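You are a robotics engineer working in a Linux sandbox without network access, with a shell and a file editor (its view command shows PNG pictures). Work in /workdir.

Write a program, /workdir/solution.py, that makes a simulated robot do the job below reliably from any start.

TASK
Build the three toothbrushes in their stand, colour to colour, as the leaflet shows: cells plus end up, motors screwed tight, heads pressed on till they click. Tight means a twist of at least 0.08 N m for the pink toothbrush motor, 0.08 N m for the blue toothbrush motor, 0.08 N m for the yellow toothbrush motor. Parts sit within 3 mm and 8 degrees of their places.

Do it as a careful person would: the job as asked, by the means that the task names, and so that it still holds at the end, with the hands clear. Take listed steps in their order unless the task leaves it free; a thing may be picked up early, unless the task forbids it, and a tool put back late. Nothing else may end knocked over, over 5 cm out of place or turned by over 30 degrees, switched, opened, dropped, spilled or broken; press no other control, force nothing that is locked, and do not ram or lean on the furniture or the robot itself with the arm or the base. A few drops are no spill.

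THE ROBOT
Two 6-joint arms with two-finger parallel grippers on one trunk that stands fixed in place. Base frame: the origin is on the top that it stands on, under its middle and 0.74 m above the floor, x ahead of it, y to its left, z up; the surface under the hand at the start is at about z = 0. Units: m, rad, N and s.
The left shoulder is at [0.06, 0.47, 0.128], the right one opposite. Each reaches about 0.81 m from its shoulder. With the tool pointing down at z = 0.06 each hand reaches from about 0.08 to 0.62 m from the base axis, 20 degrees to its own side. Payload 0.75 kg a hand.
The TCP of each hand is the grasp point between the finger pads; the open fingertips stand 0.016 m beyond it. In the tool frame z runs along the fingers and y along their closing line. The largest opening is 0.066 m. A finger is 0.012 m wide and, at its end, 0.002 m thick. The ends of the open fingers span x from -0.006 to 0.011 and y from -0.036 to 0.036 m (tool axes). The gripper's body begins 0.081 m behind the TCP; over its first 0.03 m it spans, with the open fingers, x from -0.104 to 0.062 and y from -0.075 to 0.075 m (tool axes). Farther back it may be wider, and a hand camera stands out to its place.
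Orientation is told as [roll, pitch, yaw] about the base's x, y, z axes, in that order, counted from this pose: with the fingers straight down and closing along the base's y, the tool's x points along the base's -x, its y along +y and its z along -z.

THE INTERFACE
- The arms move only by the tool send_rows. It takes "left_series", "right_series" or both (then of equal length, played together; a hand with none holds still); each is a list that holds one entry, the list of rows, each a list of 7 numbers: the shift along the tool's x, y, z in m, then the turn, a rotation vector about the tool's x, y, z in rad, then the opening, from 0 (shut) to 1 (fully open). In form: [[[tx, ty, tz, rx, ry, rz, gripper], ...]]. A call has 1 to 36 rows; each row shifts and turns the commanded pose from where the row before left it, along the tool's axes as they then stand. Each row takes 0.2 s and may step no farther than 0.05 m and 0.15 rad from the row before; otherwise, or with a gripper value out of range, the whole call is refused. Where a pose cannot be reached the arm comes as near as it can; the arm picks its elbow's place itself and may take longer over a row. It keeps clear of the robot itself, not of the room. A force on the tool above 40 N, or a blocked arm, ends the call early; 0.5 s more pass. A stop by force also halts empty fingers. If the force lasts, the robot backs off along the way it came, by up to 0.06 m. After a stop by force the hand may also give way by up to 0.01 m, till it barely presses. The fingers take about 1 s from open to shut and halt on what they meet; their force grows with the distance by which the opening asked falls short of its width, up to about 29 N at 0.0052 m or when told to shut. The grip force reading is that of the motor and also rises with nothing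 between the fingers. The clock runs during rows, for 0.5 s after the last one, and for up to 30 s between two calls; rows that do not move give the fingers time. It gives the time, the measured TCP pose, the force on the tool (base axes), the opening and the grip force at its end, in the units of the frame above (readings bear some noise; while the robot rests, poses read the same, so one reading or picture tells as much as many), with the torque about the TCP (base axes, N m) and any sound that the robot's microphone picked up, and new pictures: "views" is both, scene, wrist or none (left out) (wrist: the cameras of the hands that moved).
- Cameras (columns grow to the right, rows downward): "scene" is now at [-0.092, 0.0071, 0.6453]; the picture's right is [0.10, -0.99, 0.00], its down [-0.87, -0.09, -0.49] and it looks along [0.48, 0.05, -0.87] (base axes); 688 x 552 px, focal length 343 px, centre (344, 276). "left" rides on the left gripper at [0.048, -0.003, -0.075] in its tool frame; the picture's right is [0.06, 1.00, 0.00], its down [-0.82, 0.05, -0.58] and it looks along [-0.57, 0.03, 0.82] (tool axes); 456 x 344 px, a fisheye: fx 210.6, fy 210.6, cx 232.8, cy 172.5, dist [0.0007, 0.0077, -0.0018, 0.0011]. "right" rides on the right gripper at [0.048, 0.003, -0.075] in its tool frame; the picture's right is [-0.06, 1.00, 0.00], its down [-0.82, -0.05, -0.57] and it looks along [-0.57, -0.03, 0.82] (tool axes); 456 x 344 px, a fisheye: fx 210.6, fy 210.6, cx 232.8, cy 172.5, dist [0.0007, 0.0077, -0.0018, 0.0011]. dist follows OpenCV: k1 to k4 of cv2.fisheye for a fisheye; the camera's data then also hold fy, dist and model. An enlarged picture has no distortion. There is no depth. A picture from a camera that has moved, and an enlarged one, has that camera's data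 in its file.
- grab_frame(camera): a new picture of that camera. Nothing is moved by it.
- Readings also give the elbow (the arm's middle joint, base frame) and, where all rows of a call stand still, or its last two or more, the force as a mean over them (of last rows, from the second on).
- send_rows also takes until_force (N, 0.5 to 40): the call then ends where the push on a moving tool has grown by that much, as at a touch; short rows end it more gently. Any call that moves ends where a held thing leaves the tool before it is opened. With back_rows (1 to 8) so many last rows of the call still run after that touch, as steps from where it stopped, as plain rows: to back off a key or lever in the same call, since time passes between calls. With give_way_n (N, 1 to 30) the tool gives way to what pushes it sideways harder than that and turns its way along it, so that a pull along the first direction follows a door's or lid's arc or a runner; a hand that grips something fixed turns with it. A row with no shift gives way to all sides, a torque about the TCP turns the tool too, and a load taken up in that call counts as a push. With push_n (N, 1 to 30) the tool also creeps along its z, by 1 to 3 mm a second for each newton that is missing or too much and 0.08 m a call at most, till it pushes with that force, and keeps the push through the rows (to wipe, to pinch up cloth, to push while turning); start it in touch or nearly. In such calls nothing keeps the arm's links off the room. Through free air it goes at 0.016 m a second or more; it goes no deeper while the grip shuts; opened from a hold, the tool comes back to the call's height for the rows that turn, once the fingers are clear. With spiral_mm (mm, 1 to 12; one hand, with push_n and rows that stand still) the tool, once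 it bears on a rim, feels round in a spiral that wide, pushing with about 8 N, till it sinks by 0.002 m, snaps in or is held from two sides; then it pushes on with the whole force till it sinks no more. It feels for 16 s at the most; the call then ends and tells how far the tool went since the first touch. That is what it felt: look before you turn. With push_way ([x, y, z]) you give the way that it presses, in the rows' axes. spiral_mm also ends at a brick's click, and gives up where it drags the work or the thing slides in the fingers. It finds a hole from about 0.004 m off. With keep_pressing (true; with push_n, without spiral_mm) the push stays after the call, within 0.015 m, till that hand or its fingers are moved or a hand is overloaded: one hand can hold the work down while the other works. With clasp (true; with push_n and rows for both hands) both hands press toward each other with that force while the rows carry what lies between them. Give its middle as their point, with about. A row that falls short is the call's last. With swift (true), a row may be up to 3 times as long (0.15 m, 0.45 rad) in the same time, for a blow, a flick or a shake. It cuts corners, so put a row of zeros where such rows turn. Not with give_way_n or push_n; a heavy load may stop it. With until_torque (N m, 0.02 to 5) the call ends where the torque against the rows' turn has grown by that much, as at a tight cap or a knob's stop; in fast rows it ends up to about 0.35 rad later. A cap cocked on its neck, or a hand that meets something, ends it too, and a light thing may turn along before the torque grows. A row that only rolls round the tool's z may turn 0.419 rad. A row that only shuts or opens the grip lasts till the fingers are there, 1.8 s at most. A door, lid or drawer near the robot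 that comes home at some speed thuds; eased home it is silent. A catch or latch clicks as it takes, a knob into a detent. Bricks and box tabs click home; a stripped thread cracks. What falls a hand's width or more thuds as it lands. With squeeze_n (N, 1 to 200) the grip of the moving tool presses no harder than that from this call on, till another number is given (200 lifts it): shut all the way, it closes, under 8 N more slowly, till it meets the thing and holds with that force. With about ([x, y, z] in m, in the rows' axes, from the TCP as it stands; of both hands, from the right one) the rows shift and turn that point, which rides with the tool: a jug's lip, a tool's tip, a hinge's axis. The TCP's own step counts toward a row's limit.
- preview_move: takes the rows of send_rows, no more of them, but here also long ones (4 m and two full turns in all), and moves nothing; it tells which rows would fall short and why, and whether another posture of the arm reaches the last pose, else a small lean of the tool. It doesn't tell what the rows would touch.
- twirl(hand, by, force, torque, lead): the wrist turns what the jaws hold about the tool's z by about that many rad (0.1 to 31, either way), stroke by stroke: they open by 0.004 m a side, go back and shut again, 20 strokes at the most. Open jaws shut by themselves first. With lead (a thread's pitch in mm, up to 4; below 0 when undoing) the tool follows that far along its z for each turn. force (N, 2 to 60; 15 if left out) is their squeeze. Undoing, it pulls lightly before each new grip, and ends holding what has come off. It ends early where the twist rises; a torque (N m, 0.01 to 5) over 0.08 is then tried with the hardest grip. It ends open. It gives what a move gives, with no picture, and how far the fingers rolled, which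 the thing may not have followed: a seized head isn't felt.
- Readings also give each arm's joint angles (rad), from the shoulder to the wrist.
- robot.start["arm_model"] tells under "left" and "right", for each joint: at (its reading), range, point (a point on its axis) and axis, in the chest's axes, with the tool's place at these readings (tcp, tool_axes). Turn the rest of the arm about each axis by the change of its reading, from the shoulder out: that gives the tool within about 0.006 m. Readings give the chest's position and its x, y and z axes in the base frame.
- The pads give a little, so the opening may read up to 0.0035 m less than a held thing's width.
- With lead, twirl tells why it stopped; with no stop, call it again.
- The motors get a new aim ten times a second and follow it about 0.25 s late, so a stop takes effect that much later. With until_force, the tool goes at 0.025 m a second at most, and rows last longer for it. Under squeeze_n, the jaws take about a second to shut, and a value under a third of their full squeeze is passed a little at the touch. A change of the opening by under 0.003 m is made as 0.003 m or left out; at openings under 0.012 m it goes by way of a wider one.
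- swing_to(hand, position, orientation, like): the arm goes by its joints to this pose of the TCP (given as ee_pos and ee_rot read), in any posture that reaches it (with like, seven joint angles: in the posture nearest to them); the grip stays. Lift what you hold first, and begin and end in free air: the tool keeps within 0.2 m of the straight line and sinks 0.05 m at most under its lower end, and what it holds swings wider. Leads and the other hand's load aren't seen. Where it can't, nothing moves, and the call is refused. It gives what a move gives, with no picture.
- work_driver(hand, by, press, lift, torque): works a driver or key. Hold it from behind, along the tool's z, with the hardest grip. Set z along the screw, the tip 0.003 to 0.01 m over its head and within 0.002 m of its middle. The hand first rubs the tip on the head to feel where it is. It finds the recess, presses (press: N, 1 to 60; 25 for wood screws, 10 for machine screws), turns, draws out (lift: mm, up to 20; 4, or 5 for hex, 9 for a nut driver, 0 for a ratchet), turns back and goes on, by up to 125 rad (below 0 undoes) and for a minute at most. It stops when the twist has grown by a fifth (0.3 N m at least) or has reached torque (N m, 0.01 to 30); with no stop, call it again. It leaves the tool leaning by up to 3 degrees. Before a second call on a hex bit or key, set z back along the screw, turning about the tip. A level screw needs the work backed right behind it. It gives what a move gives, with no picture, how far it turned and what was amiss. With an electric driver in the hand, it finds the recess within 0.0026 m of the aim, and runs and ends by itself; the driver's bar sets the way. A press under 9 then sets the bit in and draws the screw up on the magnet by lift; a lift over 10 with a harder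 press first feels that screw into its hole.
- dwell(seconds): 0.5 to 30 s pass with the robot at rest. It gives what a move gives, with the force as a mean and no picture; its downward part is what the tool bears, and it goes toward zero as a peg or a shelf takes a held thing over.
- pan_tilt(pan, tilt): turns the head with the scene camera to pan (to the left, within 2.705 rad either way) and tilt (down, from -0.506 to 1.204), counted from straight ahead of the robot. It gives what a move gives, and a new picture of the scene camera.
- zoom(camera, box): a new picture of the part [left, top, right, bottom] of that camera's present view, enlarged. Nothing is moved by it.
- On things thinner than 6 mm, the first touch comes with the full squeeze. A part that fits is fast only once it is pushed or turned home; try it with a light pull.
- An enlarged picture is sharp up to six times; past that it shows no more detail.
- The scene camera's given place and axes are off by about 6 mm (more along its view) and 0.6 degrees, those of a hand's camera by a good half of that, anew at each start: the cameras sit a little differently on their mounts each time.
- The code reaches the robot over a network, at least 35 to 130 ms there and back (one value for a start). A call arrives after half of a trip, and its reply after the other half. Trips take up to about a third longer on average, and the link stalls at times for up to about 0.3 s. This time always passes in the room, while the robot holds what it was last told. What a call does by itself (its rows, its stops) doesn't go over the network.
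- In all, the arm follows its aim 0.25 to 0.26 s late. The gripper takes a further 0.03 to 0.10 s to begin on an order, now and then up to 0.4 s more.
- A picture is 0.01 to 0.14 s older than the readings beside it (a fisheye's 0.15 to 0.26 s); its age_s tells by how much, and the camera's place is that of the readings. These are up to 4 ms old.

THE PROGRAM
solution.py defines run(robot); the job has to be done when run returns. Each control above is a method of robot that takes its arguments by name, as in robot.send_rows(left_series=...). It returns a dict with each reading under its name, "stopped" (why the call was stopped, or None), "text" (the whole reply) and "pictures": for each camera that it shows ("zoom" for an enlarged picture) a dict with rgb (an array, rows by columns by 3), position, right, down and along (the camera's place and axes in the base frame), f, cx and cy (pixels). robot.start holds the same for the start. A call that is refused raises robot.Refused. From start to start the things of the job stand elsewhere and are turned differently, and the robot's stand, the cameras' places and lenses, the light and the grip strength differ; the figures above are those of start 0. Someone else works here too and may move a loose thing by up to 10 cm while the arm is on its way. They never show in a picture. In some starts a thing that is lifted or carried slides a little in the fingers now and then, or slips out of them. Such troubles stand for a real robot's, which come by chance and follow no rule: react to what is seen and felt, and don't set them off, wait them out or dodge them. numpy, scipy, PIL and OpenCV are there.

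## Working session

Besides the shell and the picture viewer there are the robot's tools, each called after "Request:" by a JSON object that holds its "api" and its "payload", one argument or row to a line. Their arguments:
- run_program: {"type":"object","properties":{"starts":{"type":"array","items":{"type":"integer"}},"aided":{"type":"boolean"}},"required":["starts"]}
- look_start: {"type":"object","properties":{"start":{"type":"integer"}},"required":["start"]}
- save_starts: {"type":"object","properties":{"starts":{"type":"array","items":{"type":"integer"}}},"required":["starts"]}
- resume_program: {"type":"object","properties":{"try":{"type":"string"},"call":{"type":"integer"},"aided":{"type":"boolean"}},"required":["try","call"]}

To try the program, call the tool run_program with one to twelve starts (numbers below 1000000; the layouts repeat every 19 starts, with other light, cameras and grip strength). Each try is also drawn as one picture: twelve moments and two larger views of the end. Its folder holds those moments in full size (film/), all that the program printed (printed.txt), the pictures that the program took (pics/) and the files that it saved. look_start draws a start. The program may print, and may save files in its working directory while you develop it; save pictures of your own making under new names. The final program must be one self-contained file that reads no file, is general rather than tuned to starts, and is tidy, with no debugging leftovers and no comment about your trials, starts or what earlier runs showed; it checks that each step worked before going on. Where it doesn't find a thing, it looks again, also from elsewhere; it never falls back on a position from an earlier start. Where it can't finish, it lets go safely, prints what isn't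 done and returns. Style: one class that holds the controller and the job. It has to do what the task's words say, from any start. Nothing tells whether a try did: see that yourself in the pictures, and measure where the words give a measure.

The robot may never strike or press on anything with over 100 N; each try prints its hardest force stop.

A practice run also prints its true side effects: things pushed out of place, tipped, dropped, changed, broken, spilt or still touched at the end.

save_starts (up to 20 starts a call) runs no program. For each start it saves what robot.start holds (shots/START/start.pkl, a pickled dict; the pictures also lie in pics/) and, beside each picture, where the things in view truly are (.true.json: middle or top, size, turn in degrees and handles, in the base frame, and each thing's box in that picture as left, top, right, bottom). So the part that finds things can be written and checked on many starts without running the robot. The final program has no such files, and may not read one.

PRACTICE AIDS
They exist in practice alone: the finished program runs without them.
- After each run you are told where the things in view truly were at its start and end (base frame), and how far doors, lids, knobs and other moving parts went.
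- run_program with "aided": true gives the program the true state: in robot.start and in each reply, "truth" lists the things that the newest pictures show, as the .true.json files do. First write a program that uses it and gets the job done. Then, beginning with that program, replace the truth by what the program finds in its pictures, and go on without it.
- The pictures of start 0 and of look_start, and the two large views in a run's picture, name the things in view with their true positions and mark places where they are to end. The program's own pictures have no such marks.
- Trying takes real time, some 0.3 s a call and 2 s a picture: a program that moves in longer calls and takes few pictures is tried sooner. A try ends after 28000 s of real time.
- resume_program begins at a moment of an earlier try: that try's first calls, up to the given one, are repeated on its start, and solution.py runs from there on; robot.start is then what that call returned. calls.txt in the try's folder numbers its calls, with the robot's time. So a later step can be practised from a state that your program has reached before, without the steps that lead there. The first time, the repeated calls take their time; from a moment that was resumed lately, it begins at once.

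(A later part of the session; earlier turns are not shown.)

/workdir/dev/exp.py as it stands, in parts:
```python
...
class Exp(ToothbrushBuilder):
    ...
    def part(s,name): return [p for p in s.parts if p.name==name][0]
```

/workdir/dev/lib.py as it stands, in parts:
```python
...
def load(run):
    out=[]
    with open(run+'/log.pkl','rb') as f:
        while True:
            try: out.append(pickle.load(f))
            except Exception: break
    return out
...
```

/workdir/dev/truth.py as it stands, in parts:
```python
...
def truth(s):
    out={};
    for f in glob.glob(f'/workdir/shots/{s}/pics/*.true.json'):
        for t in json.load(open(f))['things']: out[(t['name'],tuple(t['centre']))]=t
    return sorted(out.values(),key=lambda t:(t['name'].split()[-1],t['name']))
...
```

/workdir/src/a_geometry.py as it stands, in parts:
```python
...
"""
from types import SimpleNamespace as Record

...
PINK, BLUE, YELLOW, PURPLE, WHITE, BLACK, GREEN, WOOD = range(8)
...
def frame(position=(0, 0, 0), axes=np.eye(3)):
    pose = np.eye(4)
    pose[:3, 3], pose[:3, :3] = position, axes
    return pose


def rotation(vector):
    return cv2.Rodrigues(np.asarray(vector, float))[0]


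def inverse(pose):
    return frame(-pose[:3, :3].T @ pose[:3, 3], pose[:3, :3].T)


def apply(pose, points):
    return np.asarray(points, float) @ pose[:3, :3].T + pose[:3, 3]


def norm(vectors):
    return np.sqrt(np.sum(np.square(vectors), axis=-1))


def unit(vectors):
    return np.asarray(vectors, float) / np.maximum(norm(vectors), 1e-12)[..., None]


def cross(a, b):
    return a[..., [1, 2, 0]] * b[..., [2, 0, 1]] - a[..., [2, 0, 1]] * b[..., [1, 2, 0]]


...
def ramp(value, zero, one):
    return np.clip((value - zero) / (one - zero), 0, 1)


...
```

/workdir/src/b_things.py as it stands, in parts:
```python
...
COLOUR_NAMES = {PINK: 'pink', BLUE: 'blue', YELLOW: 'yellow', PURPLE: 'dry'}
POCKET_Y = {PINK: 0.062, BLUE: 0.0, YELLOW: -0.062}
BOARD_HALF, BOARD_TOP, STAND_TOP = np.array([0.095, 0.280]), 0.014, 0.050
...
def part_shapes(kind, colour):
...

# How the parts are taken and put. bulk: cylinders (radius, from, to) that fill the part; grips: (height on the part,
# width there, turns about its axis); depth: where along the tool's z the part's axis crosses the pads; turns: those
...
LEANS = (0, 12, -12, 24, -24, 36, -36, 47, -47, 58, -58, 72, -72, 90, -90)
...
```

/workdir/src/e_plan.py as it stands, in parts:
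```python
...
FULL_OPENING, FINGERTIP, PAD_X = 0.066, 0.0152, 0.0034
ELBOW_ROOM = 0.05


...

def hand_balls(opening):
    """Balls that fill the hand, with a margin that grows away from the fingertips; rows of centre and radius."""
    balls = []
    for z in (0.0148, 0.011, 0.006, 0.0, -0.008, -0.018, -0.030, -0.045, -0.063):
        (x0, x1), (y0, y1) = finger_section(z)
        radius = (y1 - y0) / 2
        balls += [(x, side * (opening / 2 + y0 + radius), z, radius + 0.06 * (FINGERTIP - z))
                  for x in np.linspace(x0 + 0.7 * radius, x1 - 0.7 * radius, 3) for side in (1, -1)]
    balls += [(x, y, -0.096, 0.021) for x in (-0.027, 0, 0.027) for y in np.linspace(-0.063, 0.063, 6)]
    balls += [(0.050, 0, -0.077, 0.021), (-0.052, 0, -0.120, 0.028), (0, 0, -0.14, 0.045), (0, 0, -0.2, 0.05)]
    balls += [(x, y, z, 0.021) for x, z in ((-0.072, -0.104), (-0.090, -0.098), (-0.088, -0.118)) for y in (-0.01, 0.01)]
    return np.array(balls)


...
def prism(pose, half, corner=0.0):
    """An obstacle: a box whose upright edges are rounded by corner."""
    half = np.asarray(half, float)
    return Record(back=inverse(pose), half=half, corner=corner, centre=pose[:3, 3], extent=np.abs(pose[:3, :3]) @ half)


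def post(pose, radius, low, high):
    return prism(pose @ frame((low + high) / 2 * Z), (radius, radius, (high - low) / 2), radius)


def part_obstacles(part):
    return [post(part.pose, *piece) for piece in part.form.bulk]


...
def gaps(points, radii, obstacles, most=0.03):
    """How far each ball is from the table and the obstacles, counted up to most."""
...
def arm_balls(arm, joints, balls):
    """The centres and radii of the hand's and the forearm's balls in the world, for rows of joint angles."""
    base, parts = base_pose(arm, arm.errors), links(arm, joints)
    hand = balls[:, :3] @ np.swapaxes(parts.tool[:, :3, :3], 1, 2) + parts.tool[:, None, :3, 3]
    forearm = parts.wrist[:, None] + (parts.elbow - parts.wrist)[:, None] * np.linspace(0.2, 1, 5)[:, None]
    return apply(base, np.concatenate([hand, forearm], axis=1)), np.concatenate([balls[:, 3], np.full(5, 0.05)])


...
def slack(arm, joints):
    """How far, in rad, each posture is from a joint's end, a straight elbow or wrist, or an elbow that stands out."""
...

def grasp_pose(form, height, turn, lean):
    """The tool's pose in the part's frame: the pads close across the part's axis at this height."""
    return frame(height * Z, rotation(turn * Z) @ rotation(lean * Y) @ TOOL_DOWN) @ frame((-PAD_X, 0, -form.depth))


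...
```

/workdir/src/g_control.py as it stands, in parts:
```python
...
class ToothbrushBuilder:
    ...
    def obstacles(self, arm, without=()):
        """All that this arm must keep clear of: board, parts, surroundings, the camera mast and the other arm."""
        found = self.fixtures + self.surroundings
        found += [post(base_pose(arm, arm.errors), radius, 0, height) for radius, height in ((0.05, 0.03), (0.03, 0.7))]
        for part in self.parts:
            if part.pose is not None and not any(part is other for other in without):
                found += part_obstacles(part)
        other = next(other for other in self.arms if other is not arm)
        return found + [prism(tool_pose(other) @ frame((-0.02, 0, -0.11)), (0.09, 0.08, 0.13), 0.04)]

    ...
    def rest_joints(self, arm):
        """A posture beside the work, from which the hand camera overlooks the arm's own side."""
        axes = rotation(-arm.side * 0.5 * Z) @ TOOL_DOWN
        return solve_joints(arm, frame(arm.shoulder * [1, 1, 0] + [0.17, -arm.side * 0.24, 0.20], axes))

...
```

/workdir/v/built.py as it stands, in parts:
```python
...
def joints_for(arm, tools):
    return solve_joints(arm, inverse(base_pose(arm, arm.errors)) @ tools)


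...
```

```bash
cd /workdir; mkdir -p dev/old; cp -r src dev/old/src1; python3 - <<'E'
s=open('src/b_things.py').read()
a=s.index("# How the parts are taken and put.")
s=s[:a]+'''# The parts in the leaflet's order. bulk: cylinders (radius, from, to) that fill the part; grips: the heights on the part
# at which the pads may take it, each with the place along the tool's z where its axis then crosses them; mouth: the
# height at which its foot meets what takes it; seat: the height at which it is let go; fits: the spins at which it fits.
SPINS = np.radians(np.arange(0, 360, 15))
FORMS = {
    'handle': Record(length=0.070, width=0.023, bulk=[(0.013, 0, 0.062), (0.0095, 0.062, 0.070)],
                     grips=[(0.050, 0.009)], mouth=STAND_TOP, seat=0.026, fits=[0, 12]),
    'cell': Record(length=0.050, width=0.014, bulk=[(0.007, 0, 0.050)],
                   grips=[(0.042, 0.0115), (0.042, 0.0135)], mouth=0.096, seat=0.060, fits=range(24)),
    'motor': Record(length=0.082, width=0.025, bulk=[(0.0126, 0, 0.045), (0.0105, 0.045, 0.060), (0.004, 0.060, 0.082)],
                    grips=[(0.029, 0.009)], mouth=0.107, seat=0.094, fits=range(24)),
    'ring': Record(length=0.008, width=0.018, bulk=[(0.009, 0, 0.008)],
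                   grips=[(0.0045, 0.0135)], mouth=0.170, seat=0.150, fits=range(24)),
    'head': Record(length=0.075, width=0.014, bulk=[(0.007, 0, 0.035), (0.005, 0.035, 0.052), (0.009, 0.052, 0.075)],
                   grips=[(0.012, 0.009)], mouth=0.170, seat=0.156, fits=[0])}
SCREWED_SEAT = 0.088


def make_part(kind, colour):
    return Record(kind=kind, colour=colour, name=f'{COLOUR_NAMES[colour]} {kind}', form=FORMS[kind],
                  shapes=part_shapes(kind, colour), pose=None, pocket=None)


def seat_pose(part, pocket):
    return frame((0, POCKET_Y[pocket], part.form.seat))


def ground(points):
    """The height of the board or the table under the points."""
    return np.where(np.all(np.abs(points[..., :2]) < BOARD_HALF, axis=-1), BOARD_TOP, 0.0)


def standing(spots):
    """The poses of a part that stands on these spots."""
    poses = np.tile(np.eye(4), (len(spots), 1, 1))
    poses[:, :2, 3], poses[:, 2, 3] = spots, ground(spots)
    return poses


def lying(form, spots, heading):
    """The poses of a part that lies with its middle over these spots, its top towards the heading and its x down."""
    along, (radius, _, _) = rotation(heading * Z) @ X, form.bulk[0]
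    body = max(high for size, _, high in form.bulk if size > 0.75 * radius)
    middles = np.column_stack([spots, np.zeros(len(spots))])
    foot, top = (middles + along * (height - form.length / 2) for height in (0, body))
    foot[:, 2], top[:, 2] = ground(foot) + radius, ground(top) + radius
    poses = np.tile(np.eye(4), (len(spots), 1, 1))
    poses[:, :3, 1], poses[:, :3, 2], poses[:, :3, 3] = cross(Z, along), unit(top - foot), foot
    poses[:, :3, 0] = cross(poses[:, :3, 1], poses[:, :3, 2])
    return poses


'''
open('src/b_things.py','w').write(s)
s=open('src/e_plan.py').read()
a=s.index("def grasp_pose(")
s=s[:a]+'''def grasp_pose(height, depth, spin, lean):
    """The tool's pose in the part's frame: the pads close across the part's axis at this height."""
    return frame(height * Z, rotation(spin * Z) @ rotation(lean * Y) @ TOOL_DOWN) @ frame((-PAD_X, 0, -depth))


@cache
def all_grasps(kind):
    """The grasps of a part by way of holding it and by spin, and how far each must draw back to be clear of it."""
    form = FORMS[kind]
    ways = [(*grip, lean) for grip in form.grips for lean in LEANS]
    poses = np.array([[grasp_pose(height, depth, spin, lean) for spin in SPINS] for height, depth, lean in ways])
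    backoffs = [max(0.04, 0.022 + (form.length - height) * np.cos(lean)) for height, _, lean in ways]
    return Record(poses=poses, backoffs=np.array(backoffs))


def rate_stations(arm, tools, opening, backoff, lift, obstacles):
    """The cost of working at each of these tool poses, coming along the fingers and going straight up, or reverse."""
    costs = np.full(len(tools), np.inf)
    chosen = np.flatnonzero((tools[:, 2, 2] < 0.1) & (np.abs(tools[:, 2, 1]) < 0.5))
    ways = np.tile(tools[chosen], (4, 1, 1, 1))
    ways[1:3, :, :3, 3] -= ways[0, :, :3, 2] * backoff[chosen, None] * np.array([0.5, 1])[:, None, None]
    ways[3, :, 2, 3] += lift
    joints = joints_for(arm, ways)
    room = slack(arm, joints).min(axis=0)
    clear = np.where((room > 0) & (np.ptp(joints, axis=0).max(axis=1) < 0.9), 0.012, 0)
    for postures in joints:
        usable = clear > 0.002
        gap = gaps(*arm_balls(arm, postures[usable], hand_balls(opening)), obstacles, 0.012)
        gap[:, :18] += 0.002
        clear[usable] = np.minimum(clear[usable], gap.min(axis=1))
    tilt = np.arccos(np.clip(-ways[0, :, 2, 2], -1, 1))
    cost = (0.7 * tilt ** 2 + 2 * ways[0, :, 2, 1] ** 2 + ramp(room, 0.3, 0) ** 2 + 2 * ramp(clear, 0.008, 0.002) ** 2
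            + 0.03 * joints[0, :, 3] ** 2 + 0.02 * joints[0, :, 5] ** 2)
    costs[chosen] = np.where(clear > 0.002, cost, np.inf)
    return costs


def rate_grasps(arm, part, pose, obstacles, lift=0.03, wanted=True):
    """The cost of each of the part's grasps when it is at this pose; only the wanted ways of holding it are rated."""
    grasps = all_grasps(part.kind)
    costs = np.full(grasps.poses.shape[:2], np.inf)
    wanted = np.broadcast_to(wanted, len(costs))
    obstacles = obstacles + part_obstacles(part, pose)
    costs[wanted] = rate_stations(arm, (pose @ grasps.poses[wanted]).reshape(-1, 4, 4), part.form.width + SPARE_OPENING,
                                  np.repeat(grasps.backoffs[wanted], len(SPINS)), lift, obstacles).reshape(-1, len(SPINS))
    return costs


def spun(costs):
    """For each spin of the part, the costs of its grasps."""
    return np.array([np.roll(costs, -spin, axis=1) for spin in range(len(SPINS))])


def best_move(arm, part, goal, costs, fits):
    """The cheapest of the moves whose costs are given by spin at the goal, way of holding and spin of the grasp."""
    fits, grasps = list(fits), all_grasps(part.kind)
    spin, way, turn = np.unravel_index(np.argmin(costs[fits]), costs[fits].shape)
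    return Record(arm=arm, part=part, cost=costs[fits].min(), grasp=grasps.poses[way, turn], backoff=grasps.backoffs[way],
                  goal=goal @ frame(axes=rotation(SPINS[fits[spin]] * Z)), pocket=None)


def free_spots(obstacles, radius):
    """Places on the board and on the table before it where a part may be set down."""
    spots = np.array([(x, y) for x in (-0.185, -0.135, -0.066, 0.062) for y in np.arange(-0.24, 0.25, 0.04)])
    room = gaps(np.column_stack([spots, ground(spots) + 0.04]), 0.0, obstacles, 0.04)
    lower = gaps(np.column_stack([spots, ground(spots) + 0.02]), 0.0, obstacles, 0.04)
    return spots[(room > radius + 0.015) & (lower > 0.019)]


def plan_move(arms, part, pocket, obstacles_for):
    """The next move that brings the part to the pocket: straight there, or to where it can be taken better."""
    form, seat = part.form, seat_pose(part, pocket)
    obstacles = {arm.name: obstacles_for(arm) for arm in arms}
    taking = {arm.name: rate_grasps(arm, part, part.pose, obstacles[arm.name]) for arm in arms}
    putting = {arm.name: spun(rate_grasps(arm, part, seat, obstacles[arm.name], form.mouth - form.seat + 0.015))
               for arm in arms}
    best = min((best_move(arm, part, seat, taking[arm.name] + putting[arm.name], form.fits) for arm in arms),
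               key=lambda move: move.cost)
    best.pocket = pocket
    return best, taking, putting, obstacles


def plan_detour(arms, part, taking, putting, obstacles, limit):
    """The cheapest move under the limit to a free place from which the part can be brought to its pocket, or None."""
    form, best = part.form, None
    spots = free_spots(obstacles[arms[0].name], form.width / 2)
    near = spots[np.argsort(norm(spots - part.pose[:2, 3]))[:8]]
    lies = [pose for heading in SPINS[::3] for pose in lying(form, near, heading) if abs(pose[2, 2]) < 0.01
            and gaps(apply(pose, np.outer([0, 0.5, 1], form.length * Z)) + 0.01 * Z, 0.0, obstacles[arms[0].name]).min() > 0.016]
    putting = {name: costs[list(form.fits)].min(axis=0) for name, costs in putting.items()}
    for poses, fits in ((standing(spots), range(24)), (lies, [0, 12] if len(form.fits) < 24 else range(24))):
        for pose in poses:
            def rate(arm, other_end):
                wanted = other_end[arm.name].min(axis=1) < limit - DETOUR_COST
                return spun(rate_grasps(arm, part, pose, obstacles[arm.name], wanted=wanted)) + other_end[arm.name]
            first = [rate(arm, taking) for arm in arms]
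            if min(costs.min() for costs in first) + DETOUR_COST >= limit:
                continue
            second = np.min([rate(arm, putting).min(axis=(1, 2)) for arm in arms], axis=0) + DETOUR_COST
            for arm, costs in zip(arms, first):
                move = best_move(arm, part, pose, costs + second[:, None, None], fits)
                if move.cost < limit:
                    best, limit = move, move.cost
        if limit < 5:
            break
    return best


'''
s=s.replace("ELBOW_ROOM = 0.05\n","SPARE_OPENING, ELBOW_ROOM, DETOUR_COST = 0.011, 0.05, 1.0\nLEANS = np.radians([0] + [side * lean for lean in (12, 24, 36, 47, 58, 72, 90, 110, 130) for side in (1, -1)])\n")
s=s.replace("""def part_obstacles(part):
    return [post(part.pose, *piece) for piece in part.form.bulk]""","""def part_obstacles(part, pose):
    return [post(pose, *piece) for piece in part.form.bulk]""")
s=s.replace("def hand_balls(opening):","def hand_balls(opening):")
open('src/e_plan.py','w').write(s)
s=open('src/a_geometry.py').read()
s=s.replace("from types import","from functools import cache\nfrom itertools import combinations\nfrom types import")
open('src/a_geometry.py','w').write(s)
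s=open('src/g_control.py').read()
s=s.replace("part_obstacles(part)","part_obstacles(part, part.pose)")
open('src/g_control.py','w').write(s)
E
cat dev/truth.py; cat > dev/p1.py <<'E'
from exp import *
import pickle,os,json
os.chdir('/workdir/v')
from truth import truth
def setup(s):
    st=pickle.load(open(f'/workdir/shots/{s}/start.pkl','rb')); st['truth']=truth(s)
    b=Exp(Record(start=st,Refused=Exception))
    lf=[t for t in st['truth'] if 'leaflet' in t['name']]; c=apply(inverse(b.B),lf[0]['centre']) if lf else (0.21,0)
    b.surroundings[0]=prism(frame((c[0]-0.0965,c[1],0),rotation(Y*0.47))@frame((0.04,0,0.15)),(0.04,0.21,0.15))
    for a in b.arms: a.read=b.rest_joints(a)
    return b
if __name__=='__main__':
  for s in map(int,sys.argv[1:]):
    b=setup(s); out=[]; t0=time.time()
    for kind in FORMS:
        todo=list(POCKET_Y)
        while todo:
            P=[plan_move(b.arms,p,c,lambda a:b.obstacles(a,[p])) for c in todo for p in b.parts if p.kind==kind and p.pocket is None and p.pose is not None and p.colour in(c,PURPLE)]
            if not P: out.append('MISSING'); break
            m,*rest=min(P,key=lambda r:r[0].cost); p=m.part; c=m.pocket; d=None
            def txt(m): return f"{m.arm.name[0].upper()}{np.degrees(np.arccos(-m.grasp[2,2])):.0f}:{m.cost:.1f}"
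            tag=COLOUR_NAMES[c][0]+kind[:2]+'='
            if m.cost>2.5: d=plan_detour(b.arms,p,*rest,min(m.cost,12))
            if d:
                tag+=f"[{m.cost:.1f}]{txt(d)}@{(d.goal[:2,3]*1000).round().astype(int)}{'lie' if d.goal[2,2]<0.5 else ''}>"; p.pose=d.goal; m=plan_move(b.arms,p,c,lambda a:b.obstacles(a,[p]))[0]
            out.append(tag+(txt(m) if np.isfinite(m.cost) else 'NONE')); p.pose=m.goal; p.pocket=c; todo.remove(c)
            if kind=='motor': p.pose[2,3]=SCREWED_SEAT
            if kind=='cell': p.pose[2,3]=0.057
            if kind=='ring': p.pose[2,3]=0.148
    print(s,f'{time.time()-t0:.0f}s',*out,flush=True)
E
(python3 dev/p1.py 0 1 2 3 4 5 6 7 8 9 > v/p1a.txt 2>&1 &  python3 dev/p1.py 10 11 12 13 14 15 16 17 18 > v/p1b.txt 2>&1; wait); cat v/p1a.txt v/p1b.txt
```

```text
import json,glob,numpy as np
def truth(s):
    out={};
    for f in glob.glob(f'/workdir/shots/{s}/pics/*.true.json'):
        for t in json.load(open(f))['things']: out[(t['name'],tuple(t['centre']))]=t
    return sorted(out.values(),key=lambda t:(t['name'].split()[-1],t['name']))
if __name__=='__main__':
  for s in range(19):
    T=truth(s); hd=[t for t in T if 'pink bristled' in t['name']]
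    if not hd: print(s,'?'); continue
    o=np.array(hd[0]['centre'])+[0.002,0.191,-0.052]
    print(s,o[:2].round(3),' '.join(f"{t['name'][0]}{t['name'].split()[-1][0].upper()}({(t['centre'][0]-o[0])*1000:.0f},{(t['centre'][1]-o[1])*1000:.0f},{t['centre'][2]*1000:.0f}"+(f";{t['yaw']:.0f}/{t['tilt']})" if t['tilt'] else ')') for t in T if t['name'].split()[-1] in('handle','motor','cell','ring')))
0 6s pha=L12:1.2 yha=L12:1.3 bha=[inf]L58:4.3@[-135  200]>L12:1.2 bce=L0:0.0 pce=L0:0.1 yce=L12:0.2 ymo=R90:2.7 bmo=L90:5.0 pmo=NONE yri=R0:0.9 pri=R24:2.0 bri=L24:2.4 bhe=R12:1.8 yhe=R12:1.8 phe=[inf]R12:4.0@[-135  -40]>L12:1.5
1 6s pha=L12:1.2 yha=L12:1.2 bha=L12:1.4 bce=L12:0.2 pce=L58:2.2 yce=[inf]L110:4.3@[-160   80]lie>L47:2.2 pmo=NONE bmo=[inf]R90:7.2@[ -25 -160]lie>R72:3.1 ymo=NONE bri=R12:1.4 pri=L0:1.9 yri=NONE bhe=R24:1.9 yhe=R12:2.4 phe=[inf]R12:4.2@[ -66 -160]>L12:1.7
2 4s yha=R12:1.2 pha=L12:1.2 bha=L12:1.2 pce=L0:0.0 bce=L0:0.1 yce=L12:0.4 ymo=R12:0.4 pmo=[inf]R90:4.1@[-226 -240]lie>R47:1.5 bmo=NONE pri=L0:0.8 yri=R0:1.1 bri=R12:1.3 bhe=R12:2.1 yhe=R12:2.2 phe=[inf]R12:4.2@[-135 -120]>L24:1.8
3 5s bha=L12:1.2 pha=L12:1.2 yha=R12:1.3 bce=L0:0.0 pce=L0:0.1 yce=L24:0.5 ymo=R72:1.5 pmo=NONE bmo=NONE yri=R0:1.0 pri=R24:1.2 bri=NONE bhe=R12:1.8 yhe=R12:1.8 phe=[inf]R12:4.0@[-135    0]>L12:1.5
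4 4s pha=L12:1.2 yha=R12:1.2 bha=L0:1.3 bce=R0:0.1 pce=L0:0.1 yce=L12:0.4 bmo=R0:0.4 ymo=R72:3.4 pmo=[inf]R72:3.8@[ -66 -160]>R12:0.5 pri=L0:0.8 bri=R0:0.9 yri=R12:1.6 bhe=R12:2.1 yhe=R12:2.2 phe=[inf]R12:4.2@[-135 -120]>L24:1.8
5 4s pha=L12:1.2 bha=L12:1.3 yha=L12:1.3 pce=L0:0.0 bce=R0:0.0 yce=L12:0.3 ymo=R12:0.4 pmo=R36:2.0 bmo=NONE pri=R0:0.8 yri=R12:1.3 bri=R24:2.1 bhe=R12:2.1 yhe=R12:2.2 phe=[inf]R12:4.2@[-135 -120]>L24:1.8
6 5s pha=L12:1.2 bha=L0:1.3 yha=L12:1.3 pce=L0:0.0 bce=L0:0.1 yce=L12:0.3 pmo=R12:0.5 bmo=R90:4.9 ymo=[inf]R110:7.0@[-135 -201]lie>R72:1.5 bri=R12:1.4 yri=R12:1.6 pri=NONE bhe=R12:2.1 yhe=R12:2.2 phe=[inf]R12:4.2@[-135 -120]>L24:1.8
7 4s pha=L12:1.2 bha=L12:1.2 yha=L12:1.3 bce=L0:0.0 pce=L12:0.1 yce=L12:0.4 ymo=R72:3.1 pmo=[inf]R110:4.4@[-214 -229]lie>L47:1.9 bmo=NONE yri=R0:0.8 pri=L12:1.3 bri=R12:1.3 bhe=R12:1.8 yhe=R12:2.1 phe=[inf]R12:4.1@[-135  -80]>L12:1.5
8 5s yha=R12:1.2 pha=L12:1.2 bha=L12:1.3 pce=L0:0.0 bce=L12:0.3 yce=R72:3.7 bmo=R0:0.4 ymo=R12:0.4 pmo=[inf]R90:3.8@[-156 -211]lie>R47:1.6 pri=R0:0.9 bri=R12:1.5 yri=NONE bhe=R12:2.1 yhe=R12:2.2 phe=[inf]R12:4.2@[-135 -120]>L24:1.8
9 4s pha=L12:1.2 yha=L12:1.3 bha=L47:3.1 bce=L0:0.0 pce=L12:0.1 yce=L24:0.6 ymo=R0:0.4 pmo=[inf]R90:4.5@[ -37 -131]lie>R36:1.9 bmo=[inf]R90:4.9@[ -37 -131]lie>R47:1.7 yri=R0:0.8 pri=R12:1.4 bri=R12:2.2 bhe=R12:1.8 yhe=R12:2.1 phe=[inf]R12:4.1@[-135  -80]>L12:1.5
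10 4s pha=L12:1.2 yha=R12:1.2 bha=L0:1.3 pce=L0:0.0 bce=L0:0.0 yce=L12:0.3 pmo=R58:1.6 ymo=R90:2.1 bmo=NONE pri=L0:0.8 yri=R12:1.7 bri=R0:2.6 bhe=R12:2.1 yhe=R12:2.2 phe=[inf]R12:4.2@[-135 -120]>L24:1.8
11 5s pha=L12:1.2 yha=L12:1.3 bha=L47:2.6 pce=L0:0.0 bce=L12:0.2 yce=R72:3.7 ymo=R12:0.4 pmo=R12:0.5 bmo=NONE pri=R0:0.8 bri=R0:0.9 yri=NONE bhe=R12:2.1 yhe=R12:2.1 phe=[inf]R12:4.2@[-135 -120]>L24:1.8
12 4s yha=R12:1.2 pha=L12:1.2 bha=L0:1.3 pce=L0:0.1 bce=R0:0.1 yce=L58:2.2 ymo=R72:1.6 pmo=[inf]R110:5.7@[-135 -161]lie>L72:3.5 bmo=NONE pri=R0:0.9 bri=R0:0.9 yri=R12:1.4 bhe=R12:2.1 yhe=R12:2.1 phe=[inf]R12:4.2@[-135 -120]>L24:1.8
13 5s pha=L12:1.2 bha=L12:1.2 yha=L12:1.3 bce=L0:0.0 pce=L12:0.1 yce=[inf]L110:4.2@[-41 160]lie>L47:2.1 pmo=R72:1.6 ymo=R90:2.3 bmo=[inf]R110:4.2@[-135 -201]lie>L58:1.4 pri=L0:0.8 bri=R12:1.3 yri=R12:1.6 bhe=R12:1.8 yhe=R12:1.8 phe=[inf]R12:4.0@[-135    0]>L12:1.5
14 5s pha=R12:1.2 yha=L12:1.4 bha=[inf]L90:4.3@[-110  135]lie>L47:2.7 pce=L0:0.0 bce=R0:0.0 yce=L12:0.3 bmo=R0:0.4 ymo=R72:1.4 pmo=[inf]R72:4.8@[ -37 -131]lie>R36:2.1 pri=L0:0.8 yri=R12:1.4 bri=R24:2.7 bhe=R12:2.1 yhe=R12:2.2 phe=R47:3.4
15 4s pha=L12:1.2 yha=L12:1.2 bha=L58:2.4 bce=L0:0.0 pce=L12:0.2 yce=L24:0.5 ymo=R12:0.5 bmo=R24:0.9 pmo=[inf]R90:2.4@[-135 -201]lie>L58:1.3 yri=R12:0.5 pri=L0:0.8 bri=R24:2.0 bhe=R24:2.2 yhe=R12:1.7 phe=L36:3.3
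16 4s pha=L12:1.2 bha=L12:1.2 yha=L12:1.3 pce=L0:0.1 bce=L0:0.1 yce=L12:0.3 ymo=R12:0.4 pmo=[inf]R72:5.0@[-135 -281]lie>R47:1.4 bmo=NONE pri=L0:0.8 bri=R0:0.9 yri=R0:1.7 bhe=R12:2.1 yhe=R12:2.1 phe=[inf]R12:4.2@[-135 -120]>L24:1.8
17 5s pha=L12:1.2 bha=L12:1.2 yha=L12:1.3 pce=L0:0.0 bce=R0:0.0 yce=L12:0.3 bmo=R90:5.2 pmo=NONE ymo=NONE pri=R0:0.8 bri=R0:1.1 yri=NONE bhe=R12:2.1 yhe=R12:2.2 phe=[inf]R12:4.2@[-135 -120]>L24:1.8
18 4s pha=L12:1.2 bha=L12:1.2 yha=L12:1.3 pce=L0:0.0 bce=L12:0.2 yce=L12:0.4 ymo=R12:0.4 pmo=NONE bmo=NONE bri=R0:0.8 pri=R0:0.8 yri=R12:1.3 bhe=R12:2.1 yhe=R12:2.2 phe=[inf]R12:4.2@[-135 -120]>L24:1.8
```

```bash
cd /workdir; sed -i '/    obstacles = obstacles + part_obstacles(part, pose)/d' src/e_plan.py; cat > dev/p2.py <<'E'
from p1 import *
for s in range(19):
    b=setup(s); T={}
    hard=[p for p in b.parts if p.pose is not None and (p.pose[2,2]<0.5 or p.kind=='ring' and p.pose[0,3]>0.04)]
    P0={id(p):p.pose for p in hard}
    for stage in (None,'handle','cell','motor'):
        if stage:
            for p,c in zip([p for p in b.parts if p.kind==stage],POCKET_Y): p.pose=seat_pose(p,c)
        for p in hard:
            if stage and list(FORMS).index(stage)>list(FORMS).index(p.kind): continue
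            c=[rate_grasps(a,p,P0[id(p)],b.obstacles(a,[p])) for a in b.arms]; i=np.argmin([x.min() for x in c]); w=np.unravel_index(c[i].argmin(),c[i].shape)
            T.setdefault(id(p),[]).append(f'{"LR"[i]}{abs(np.degrees(LEANS[w[0]%len(LEANS)])):.0f}:{c[i].min():.1f}' if np.isfinite(c[i].min()) else '--')
    for p in hard:
        if any(t=='--' or float(t.split(':')[1])>1.5 for t in T[id(p)]): print(s,p.name,(P0[id(p)]@[0,0,p.form.length/2,1])[:3]*1000,round(np.degrees(np.arctan2(*P0[id(p)][1::-1,2]))),*T[id(p)])
E
python3 dev/p2.py
```

```text
0 pink motor [ 120. -260.   12.] 32 -- -- -- --
0 blue motor [54. 68. 26.] 148 L90:0.5 L90:0.5 L90:0.5 --
1 pink motor [  80. -292.   21.] -137 -- -- -- --
1 blue motor [ 70. -93.  27.] -151 R90:1.9 R90:1.9 R90:1.9 R90:1.9
1 yellow motor [ 84. -42.  27.] -144 L90:1.3 -- -- --
1 yellow ring [ 105. -238.    4.] 0 -- -- -- --
2 blue motor [  73. -111.   27.] 150 -- -- -- --
3 pink motor [ -49. -211.   27.] -130 -- -- -- --
3 blue motor [ 76. -27.  27.] 84 R90:0.0 R90:0.1 -- --
3 blue ring [   6. -286.    8.] 4 -- -- -- --
4 yellow motor [  74. -209.   27.] -149 R72:2.2 R72:2.2 R72:2.2 R72:2.2
5 blue motor [  32. -139.   26.] 172 R90:2.0 R90:2.0 R90:2.0 R110:0.4
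6 blue motor [ 49. -36.  27.] 167 R90:0.8 R110:1.0 R110:1.0 --
6 yellow motor [  33. -188.   26.] 147 -- -- -- R110:1.7
6 pink ring [-109.   16.    8.] -98 -- -- -- --
7 blue motor [ 73. -75.  27.] 145 R90:0.0 R90:0.0 R90:0.0 --
7 yellow motor [  58. -164.   27.] -111 R110:0.9 R110:0.9 R72:1.9 R72:1.9
8 yellow ring [-107. -237.    8.] -90 -- -- -- --
9 blue ring [  62. -291.    4.] 0 R12:2.1 R12:2.1 R12:2.1 R12:2.1
10 blue motor [ 57. -25.  27.] -128 R72:2.1 R72:2.1 R72:2.2 --
11 dry cell [-124.  -12.    7.] -83 R72:2.0 R72:2.0 R72:2.0
11 blue motor [ 83. -23.  27.] -89 R90:0.0 R90:0.0 R90:0.4 --
12 blue motor [ 73. -10.  26.] 171 R90:0.1 R90:0.1 R90:1.8 R90:1.8
16 blue motor [ 68. -83.  26.] 4 R90:0.1 R72:0.4 R72:0.4 --
17 pink motor [  90. -300.   11.] -118 -- -- -- --
17 blue motor [ 60. -43.  27.] 146 R90:1.6 R90:1.6 R90:1.6 --
17 yellow motor [  64. -113.   26.] -108 -- -- -- --
17 yellow ring [ 109. -266.    8.] -83 -- -- -- --
18 pink motor [  62. -298.   15.] -126 -- -- -- --
18 blue ring [  61. -227.   18.] 0 R12:2.1 R12:2.1 R12:2.1 R0:0.8
```

```bash
cd /workdir; python3 - <<'E'
s=open('src/b_things.py').read()
s=s.replace("grips=[(0.050, 0.009)]","grips=[(0.050, 0.009), (0.040, 0.009)]").replace("grips=[(0.042, 0.0115), (0.042, 0.0135)]","grips=[(0.042, 0.0115), (0.042, 0.0135), (0.025, 0.012)]").replace("grips=[(0.029, 0.009)]","grips=[(0.029, 0.009), (0.017, 0.0105), (0.042, 0.0105)]").replace("grips=[(0.012, 0.009)]","grips=[(0.012, 0.009), (0.013, 0.0125)]")
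open('src/b_things.py','w').write(s)
s=open('src/e_plan.py').read()
s=s.replace("np.abs(tools[:, 2, 1]) < 0.5","np.abs(tools[:, 2, 1]) < 0.72").replace("= 0.011, 0.05, 1.0","= 0.009, 0.05, 1.0")
s=s.replace("    return Record(poses=poses, backoffs=np.array(backoffs))","    return Record(poses=poses, backoffs=np.array(backoffs), costs=np.repeat(0.2 * np.arange(len(form.grips)), len(LEANS)))")
s=s.replace("lift, obstacles).reshape(-1, len(SPINS))\n    return costs","lift, obstacles).reshape(-1, len(SPINS))\n    return costs + grasps.costs[:, None]")
open('src/e_plan.py','w').write(s)
E
cat >> dev/p2.py <<'E'
def why(s,name):
    b=setup(s); p=b.part(name); G=all_grasps(p.kind); T=(p.pose@G.poses).reshape(-1,4,4)
    for q in b.parts:
        if list(FORMS).index(q.kind)<list(FORMS).index(p.kind): q.pose=None
    for a in b.arms:
        O=b.obstacles(a,[p]); J=joints_for(a,T); ok=np.flatnonzero((slack(a,J)>0)&(T[:,2,2]<0.1)&(abs(T[:,2,1])<.72))
        if not len(ok): continue
        P,R=arm_balls(a,J[ok],hand_balls(p.form.width+SPARE_OPENING)); g=gaps(P,R,O); g[:,:18]+=0.002
        for i in np.argsort(-g.min(1))[:3]:
            k=g[i].argmin(); per=[gaps(P[i,k:k+1],R[k],[o])[0] for o in O]; o=O[np.argmin(per)]; w,t=divmod(ok[i],24)
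            print('   ',s,name,a.name,'grip',w//len(LEANS),'lean',round(np.degrees(LEANS[w%len(LEANS)])),'z',T[ok[i],:3,2],'gap',round(g[i].min()*1000,1),'ball',k,P[i,k]*1000,'obst',o.centre*1000)
E
python3 dev/p2.py
```

```text
0 pink motor [ 120. -260.   12.] 32 R90:2.0 R90:2.0 R90:2.0 R90:2.0
1 yellow motor [ 84. -42.  27.] -144 R72:0.3 R72:0.3 L90:1.9 R72:1.4
1 yellow ring [ 105. -238.    4.] 0 -- -- -- --
2 blue motor [  73. -111.   27.] 150 R90:0.3 R90:0.3 R90:0.3 --
3 pink motor [ -49. -211.   27.] -130 R72:1.8 R72:1.8 R72:1.8 R72:1.8
3 blue motor [ 76. -27.  27.] 84 R90:0.0 R90:0.0 R90:0.7 --
3 blue ring [   6. -286.    8.] 4 -- -- -- --
5 blue motor [  32. -139.   26.] 172 R90:1.7 R90:1.7 R90:1.7 R110:0.4
6 blue motor [ 49. -36.  27.] 167 R90:0.3 R90:0.3 R90:0.3 R110:1.6
6 yellow motor [  33. -188.   26.] 147 -- -- -- R110:2.1
6 pink ring [-109.   16.    8.] -98 -- -- -- --
7 blue motor [ 73. -75.  27.] 145 R90:0.0 R90:0.0 R90:0.0 R90:1.7
8 yellow ring [-107. -237.    8.] -90 -- -- -- --
9 blue ring [  62. -291.    4.] 0 R12:2.0 R12:2.0 R12:2.0 R12:2.0
10 blue motor [ 57. -25.  27.] -128 R72:1.2 R90:0.4 R90:1.0 R90:1.9
11 dry cell [-124.  -12.    7.] -83 R72:1.8 R72:1.8 R72:1.8
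17 pink motor [  90. -300.   11.] -118 R110:2.4 R110:2.4 R110:2.4 R110:2.4
17 yellow motor [  64. -113.   26.] -108 R90:0.6 R90:0.6 R90:1.6 R90:1.6
17 yellow ring [ 109. -266.    8.] -83 -- -- -- --
18 pink motor [  62. -298.   15.] -126 R90:1.7 R90:1.7 R90:1.7 R90:1.7
18 blue ring [  61. -227.   18.] 0 -- -- -- R0:0.8
```

```bash
cd /workdir; python3 - <<'E'
s=open('dev/p2.py').read()
a=s.index('def why'); open('dev/p3.py','w').write("from p1 import *\n"+s[a:]+"""
for a in sys.argv[1:]:
    k,n=a.split(':'); why(int(k),n)
"""); open('dev/p2.py','w').write(s[:a])
E
python3 dev/p3.py "1:yellow ring" "3:blue ring" "6:pink ring" "8:yellow ring" "17:yellow ring" "18:blue ring" "6:yellow motor" "0:pink motor"
```

```text
    1 yellow ring left grip 0 lean -36 z [ 0.3856 -0.4436 -0.809 ] gap -7.4 ball 17 [  86.6646 -242.6388    7.5744] obst [0. 0. 0.]
    1 yellow ring left grip 0 lean -24 z [ 0.0776 -0.3993 -0.9135] gap -14.4 ball 75 [  89.0231 -155.8062  200.9249] obst [  66.5517 -290.4115  310.    ]
    1 yellow ring left grip 0 lean 24 z [ 0.0776 -0.3993 -0.9135] gap -14.5 ball 54 [ 153.0452 -154.9981   92.1684] obst [217.0957   0.     115.6198]
    1 yellow ring right grip 0 lean 0 z [ 0.  0. -1.] gap 0.6 ball 23 [  98.2212 -256.1686   18.    ] obst [0. 0. 0.]
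    1 yellow ring right grip 0 lean 0 z [ 0.  0. -1.] gap -0.4 ball 18 [  95.8558 -256.0032   18.    ] obst [0. 0. 0.]
    1 yellow ring right grip 0 lean 0 z [ 0.  0. -1.] gap -0.7 ball 13 [  95.3713 -222.6745   12.    ] obst [0. 0. 0.]
    3 blue ring right grip 0 lean -130 z [ 0.6145  0.4269 -0.6634] gap -1.4 ball 5 [   4.6243 -296.617    -2.5507] obst [0. 0. 0.]
    3 blue ring right grip 0 lean 130 z [ 0.6145  0.4269 -0.6634] gap -1.4 ball 0 [   4.5752 -296.6003   -2.5854] obst [0. 0. 0.]
    3 blue ring right grip 0 lean -110 z [ 0.2948  0.6867 -0.6645] gap -3.0 ball 5 [   3.2946 -294.4138   -4.1097] obst [0. 0. 0.]
    6 pink ring left grip 0 lean -72 z [-0.2007  0.3403 -0.9187] gap -6.9 ball 66 [-142.3558    8.6785  131.9421] obst [-181.   30.  350.]
    6 pink ring left grip 0 lean 72 z [-0.2007  0.3403 -0.9187] gap -8.2 ball 59 [-140.9172   15.0071  133.9718] obst [-181.   30.  350.]
    6 pink ring left grip 0 lean 110 z [-0.2884 -0.3048 -0.9077] gap -8.5 ball 71 [-138.7638   35.1027  131.4925] obst [-181.   30.  350.]
    6 pink ring right grip 0 lean -72 z [-0.2007  0.3403 -0.9187] gap -6.9 ball 66 [-142.3558    8.6785  131.9421] obst [-181.   30.  350.]
    6 pink ring right grip 0 lean 36 z [ 0.1126  0.8011 -0.5878] gap -6.9 ball 23 [-92.6229  -1.0972  11.4896] obst [0. 0. 0.]
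    6 pink ring right grip 0 lean 58 z [-0.1436  0.5553 -0.8192] gap -7.1 ball 23 [-90.7371   0.9984  11.4326] obst [0. 0. 0.]
    8 yellow ring right grip 0 lean -90 z [ 0.5    0.    -0.866] gap 0.8 ball 1 [-118.7899 -242.0642   -0.308 ] obst [0. 0. 0.]
    8 yellow ring right grip 0 lean 90 z [ 0.5    0.    -0.866] gap 0.8 ball 0 [-118.7899 -232.9358   -0.308 ] obst [0. 0. 0.]
    8 yellow ring right grip 0 lean 72 z [ 0.4755  0.309  -0.8236] gap -0.3 ball 4 [-118.1262 -241.3798   -1.4577] obst [0. 0. 0.]
    17 yellow ring right grip 0 lean -90 z [-0.2569 -0.0315 -0.9659] gap 0.6 ball 5 [  94.4068 -263.7599   10.4621] obst [0. 0. 0.]
    17 yellow ring right grip 0 lean -90 z [ 0.  0. -1.] gap -1.6 ball 11 [  93.1452 -263.6579   10.5   ] obst [0. 0. 0.]
    17 yellow ring right grip 0 lean 90 z [-0. -0. -1.] gap -1.8 ball 54 [ 167.8865 -228.6451  117.5   ] obst [217.0957   0.     115.6198]
    18 blue ring left grip 0 lean -58 z [ 0.385  -0.7556 -0.5299] gap -26.1 ball 74 [   2.7196 -112.6182  102.726 ] obst [  -0. -135.   78.]
    18 blue ring left grip 0 lean -58 z [-0.0444 -0.8469 -0.5299] gap -26.4 ball 60 [   2.852  -132.7681   79.4095] obst [  -0. -135.   78.]
    18 blue ring left grip 0 lean -72 z [-0.0498 -0.9498 -0.309 ] gap -32.9 ball 72 [  66.2582 -126.6669    2.1468] obst [0. 0. 0.]
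    18 blue ring right grip 0 lean 0 z [ 0.  0. -1.] gap 4.4 ball 0 [  51.4389 -215.3487   17.2   ] obst [0. 0. 0.]
    18 blue ring right grip 0 lean 0 z [ 0.  0. -1.] gap 3.6 ball 52 [  23.1725 -224.9317   95.    ] obst [  -0. -247.   78.]
    18 blue ring right grip 0 lean -12 z [-0.0642 -0.1977 -0.9781] gap 3.4 ball 4 [  75.9386 -227.508    16.2924] obst [0. 0. 0.]
    6 yellow motor left grip 2 lean 72 z [-0.1071 -0.7323 -0.6725] gap -4.8 ball 71 [ 46.198  -64.2042  47.9166] obst [0. 0. 0.]
    6 yellow motor left grip 0 lean -72 z [-0.1071 -0.7323 -0.6725] gap -5.3 ball 39 [  55.8238 -146.6031   29.765 ] obst [  60. -135.   12.]
    6 yellow motor left grip 1 lean 72 z [-0.1071 -0.7323 -0.6725] gap -7.8 ball 8 [  60.6733 -190.3085   12.3348] obst [  60. -191.   12.]
    6 yellow motor right grip 2 lean -110 z [-0.4193 -0.0177 -0.9077] gap 1.4 ball 52 [  49.0696 -224.3493   99.8847] obst [  60. -247.   85.]
    6 yellow motor right grip 0 lean 90 z [-0.141  -0.2171 -0.9659] gap 0.1 ball 12 [  59.6835 -180.9289   23.6227] obst [  60. -191.   12.]
    6 yellow motor right grip 0 lean -90 z [-0.2723 -0.4193 -0.866 ] gap -0.8 ball 1 [  46.0828 -181.5069   12.0449] obst [0. 0. 0.]
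    0 pink motor right grip 1 lean -90 z [-0.2653  0.1394 -0.954 ] gap 2.7 ball 0 [  94.049  -254.5561   15.5048] obst [0. 0. 0.]
    0 pink motor right grip 2 lean -110 z [ 0.0372  0.31   -0.95  ] gap 1.7 ball 53 [ 128.7264 -320.3024   69.6708] obst [ 118.  -421.    32.5]
    0 pink motor right grip 0 lean -110 z [ 0.1618  0.1011 -0.9816] gap 0.8 ball 16 [  94.4237 -251.9488   15.8504] obst [0. 0. 0.]
```

Request:
{"api": "look_start", "payload": {
  "start": 17
}}

```text
t: 0.0
left_ee_pos: [0.334, 0.1132, 0.2356]
left_ee_rot: [0.014, 0.01, -0.005]
left_contact_force: [-0.1, 0.6, -0.1]
left_ft_torque: [0.02, 0.0, 0.0]
left_opening: 0.0661
left_gripper_force: 0.0
left_joint angles: [0.916, 0.342, 0.0, 1.08, 0.0, 1.737, 0.909]
left_elbow: [0.1551, 0.3459, 0.3912]
right_ee_pos: [0.3052, -0.1772, 0.2367]
right_ee_rot: [-0.012, 0.009, 0.005]
right_contact_force: [1.3, 0.5, -0.4]
right_ft_torque: [0.0, 0.03, 0.02]
right_opening: 0.0661
right_gripper_force: 0.0
right_joint angles: [0.874, 0.087, 0.0, 1.435, 0.0, 1.635, 0.867]
right_elbow: [0.1149, -0.4049, 0.4222]
chest position: [0.0002, -0.0002, 0.1279]
chest axes: [[1.0, -0.0002, 0.0], [0.0002, 1.0, 0.0], [0.0, 0.0, 1.0]]
head pan, tilt: [-0.286, 1.127]
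pictures: runs/016_start17/pics/000_scene.png, runs/016_start17/pics/000_right.png, runs/016_start17/pics/000_left.png
```

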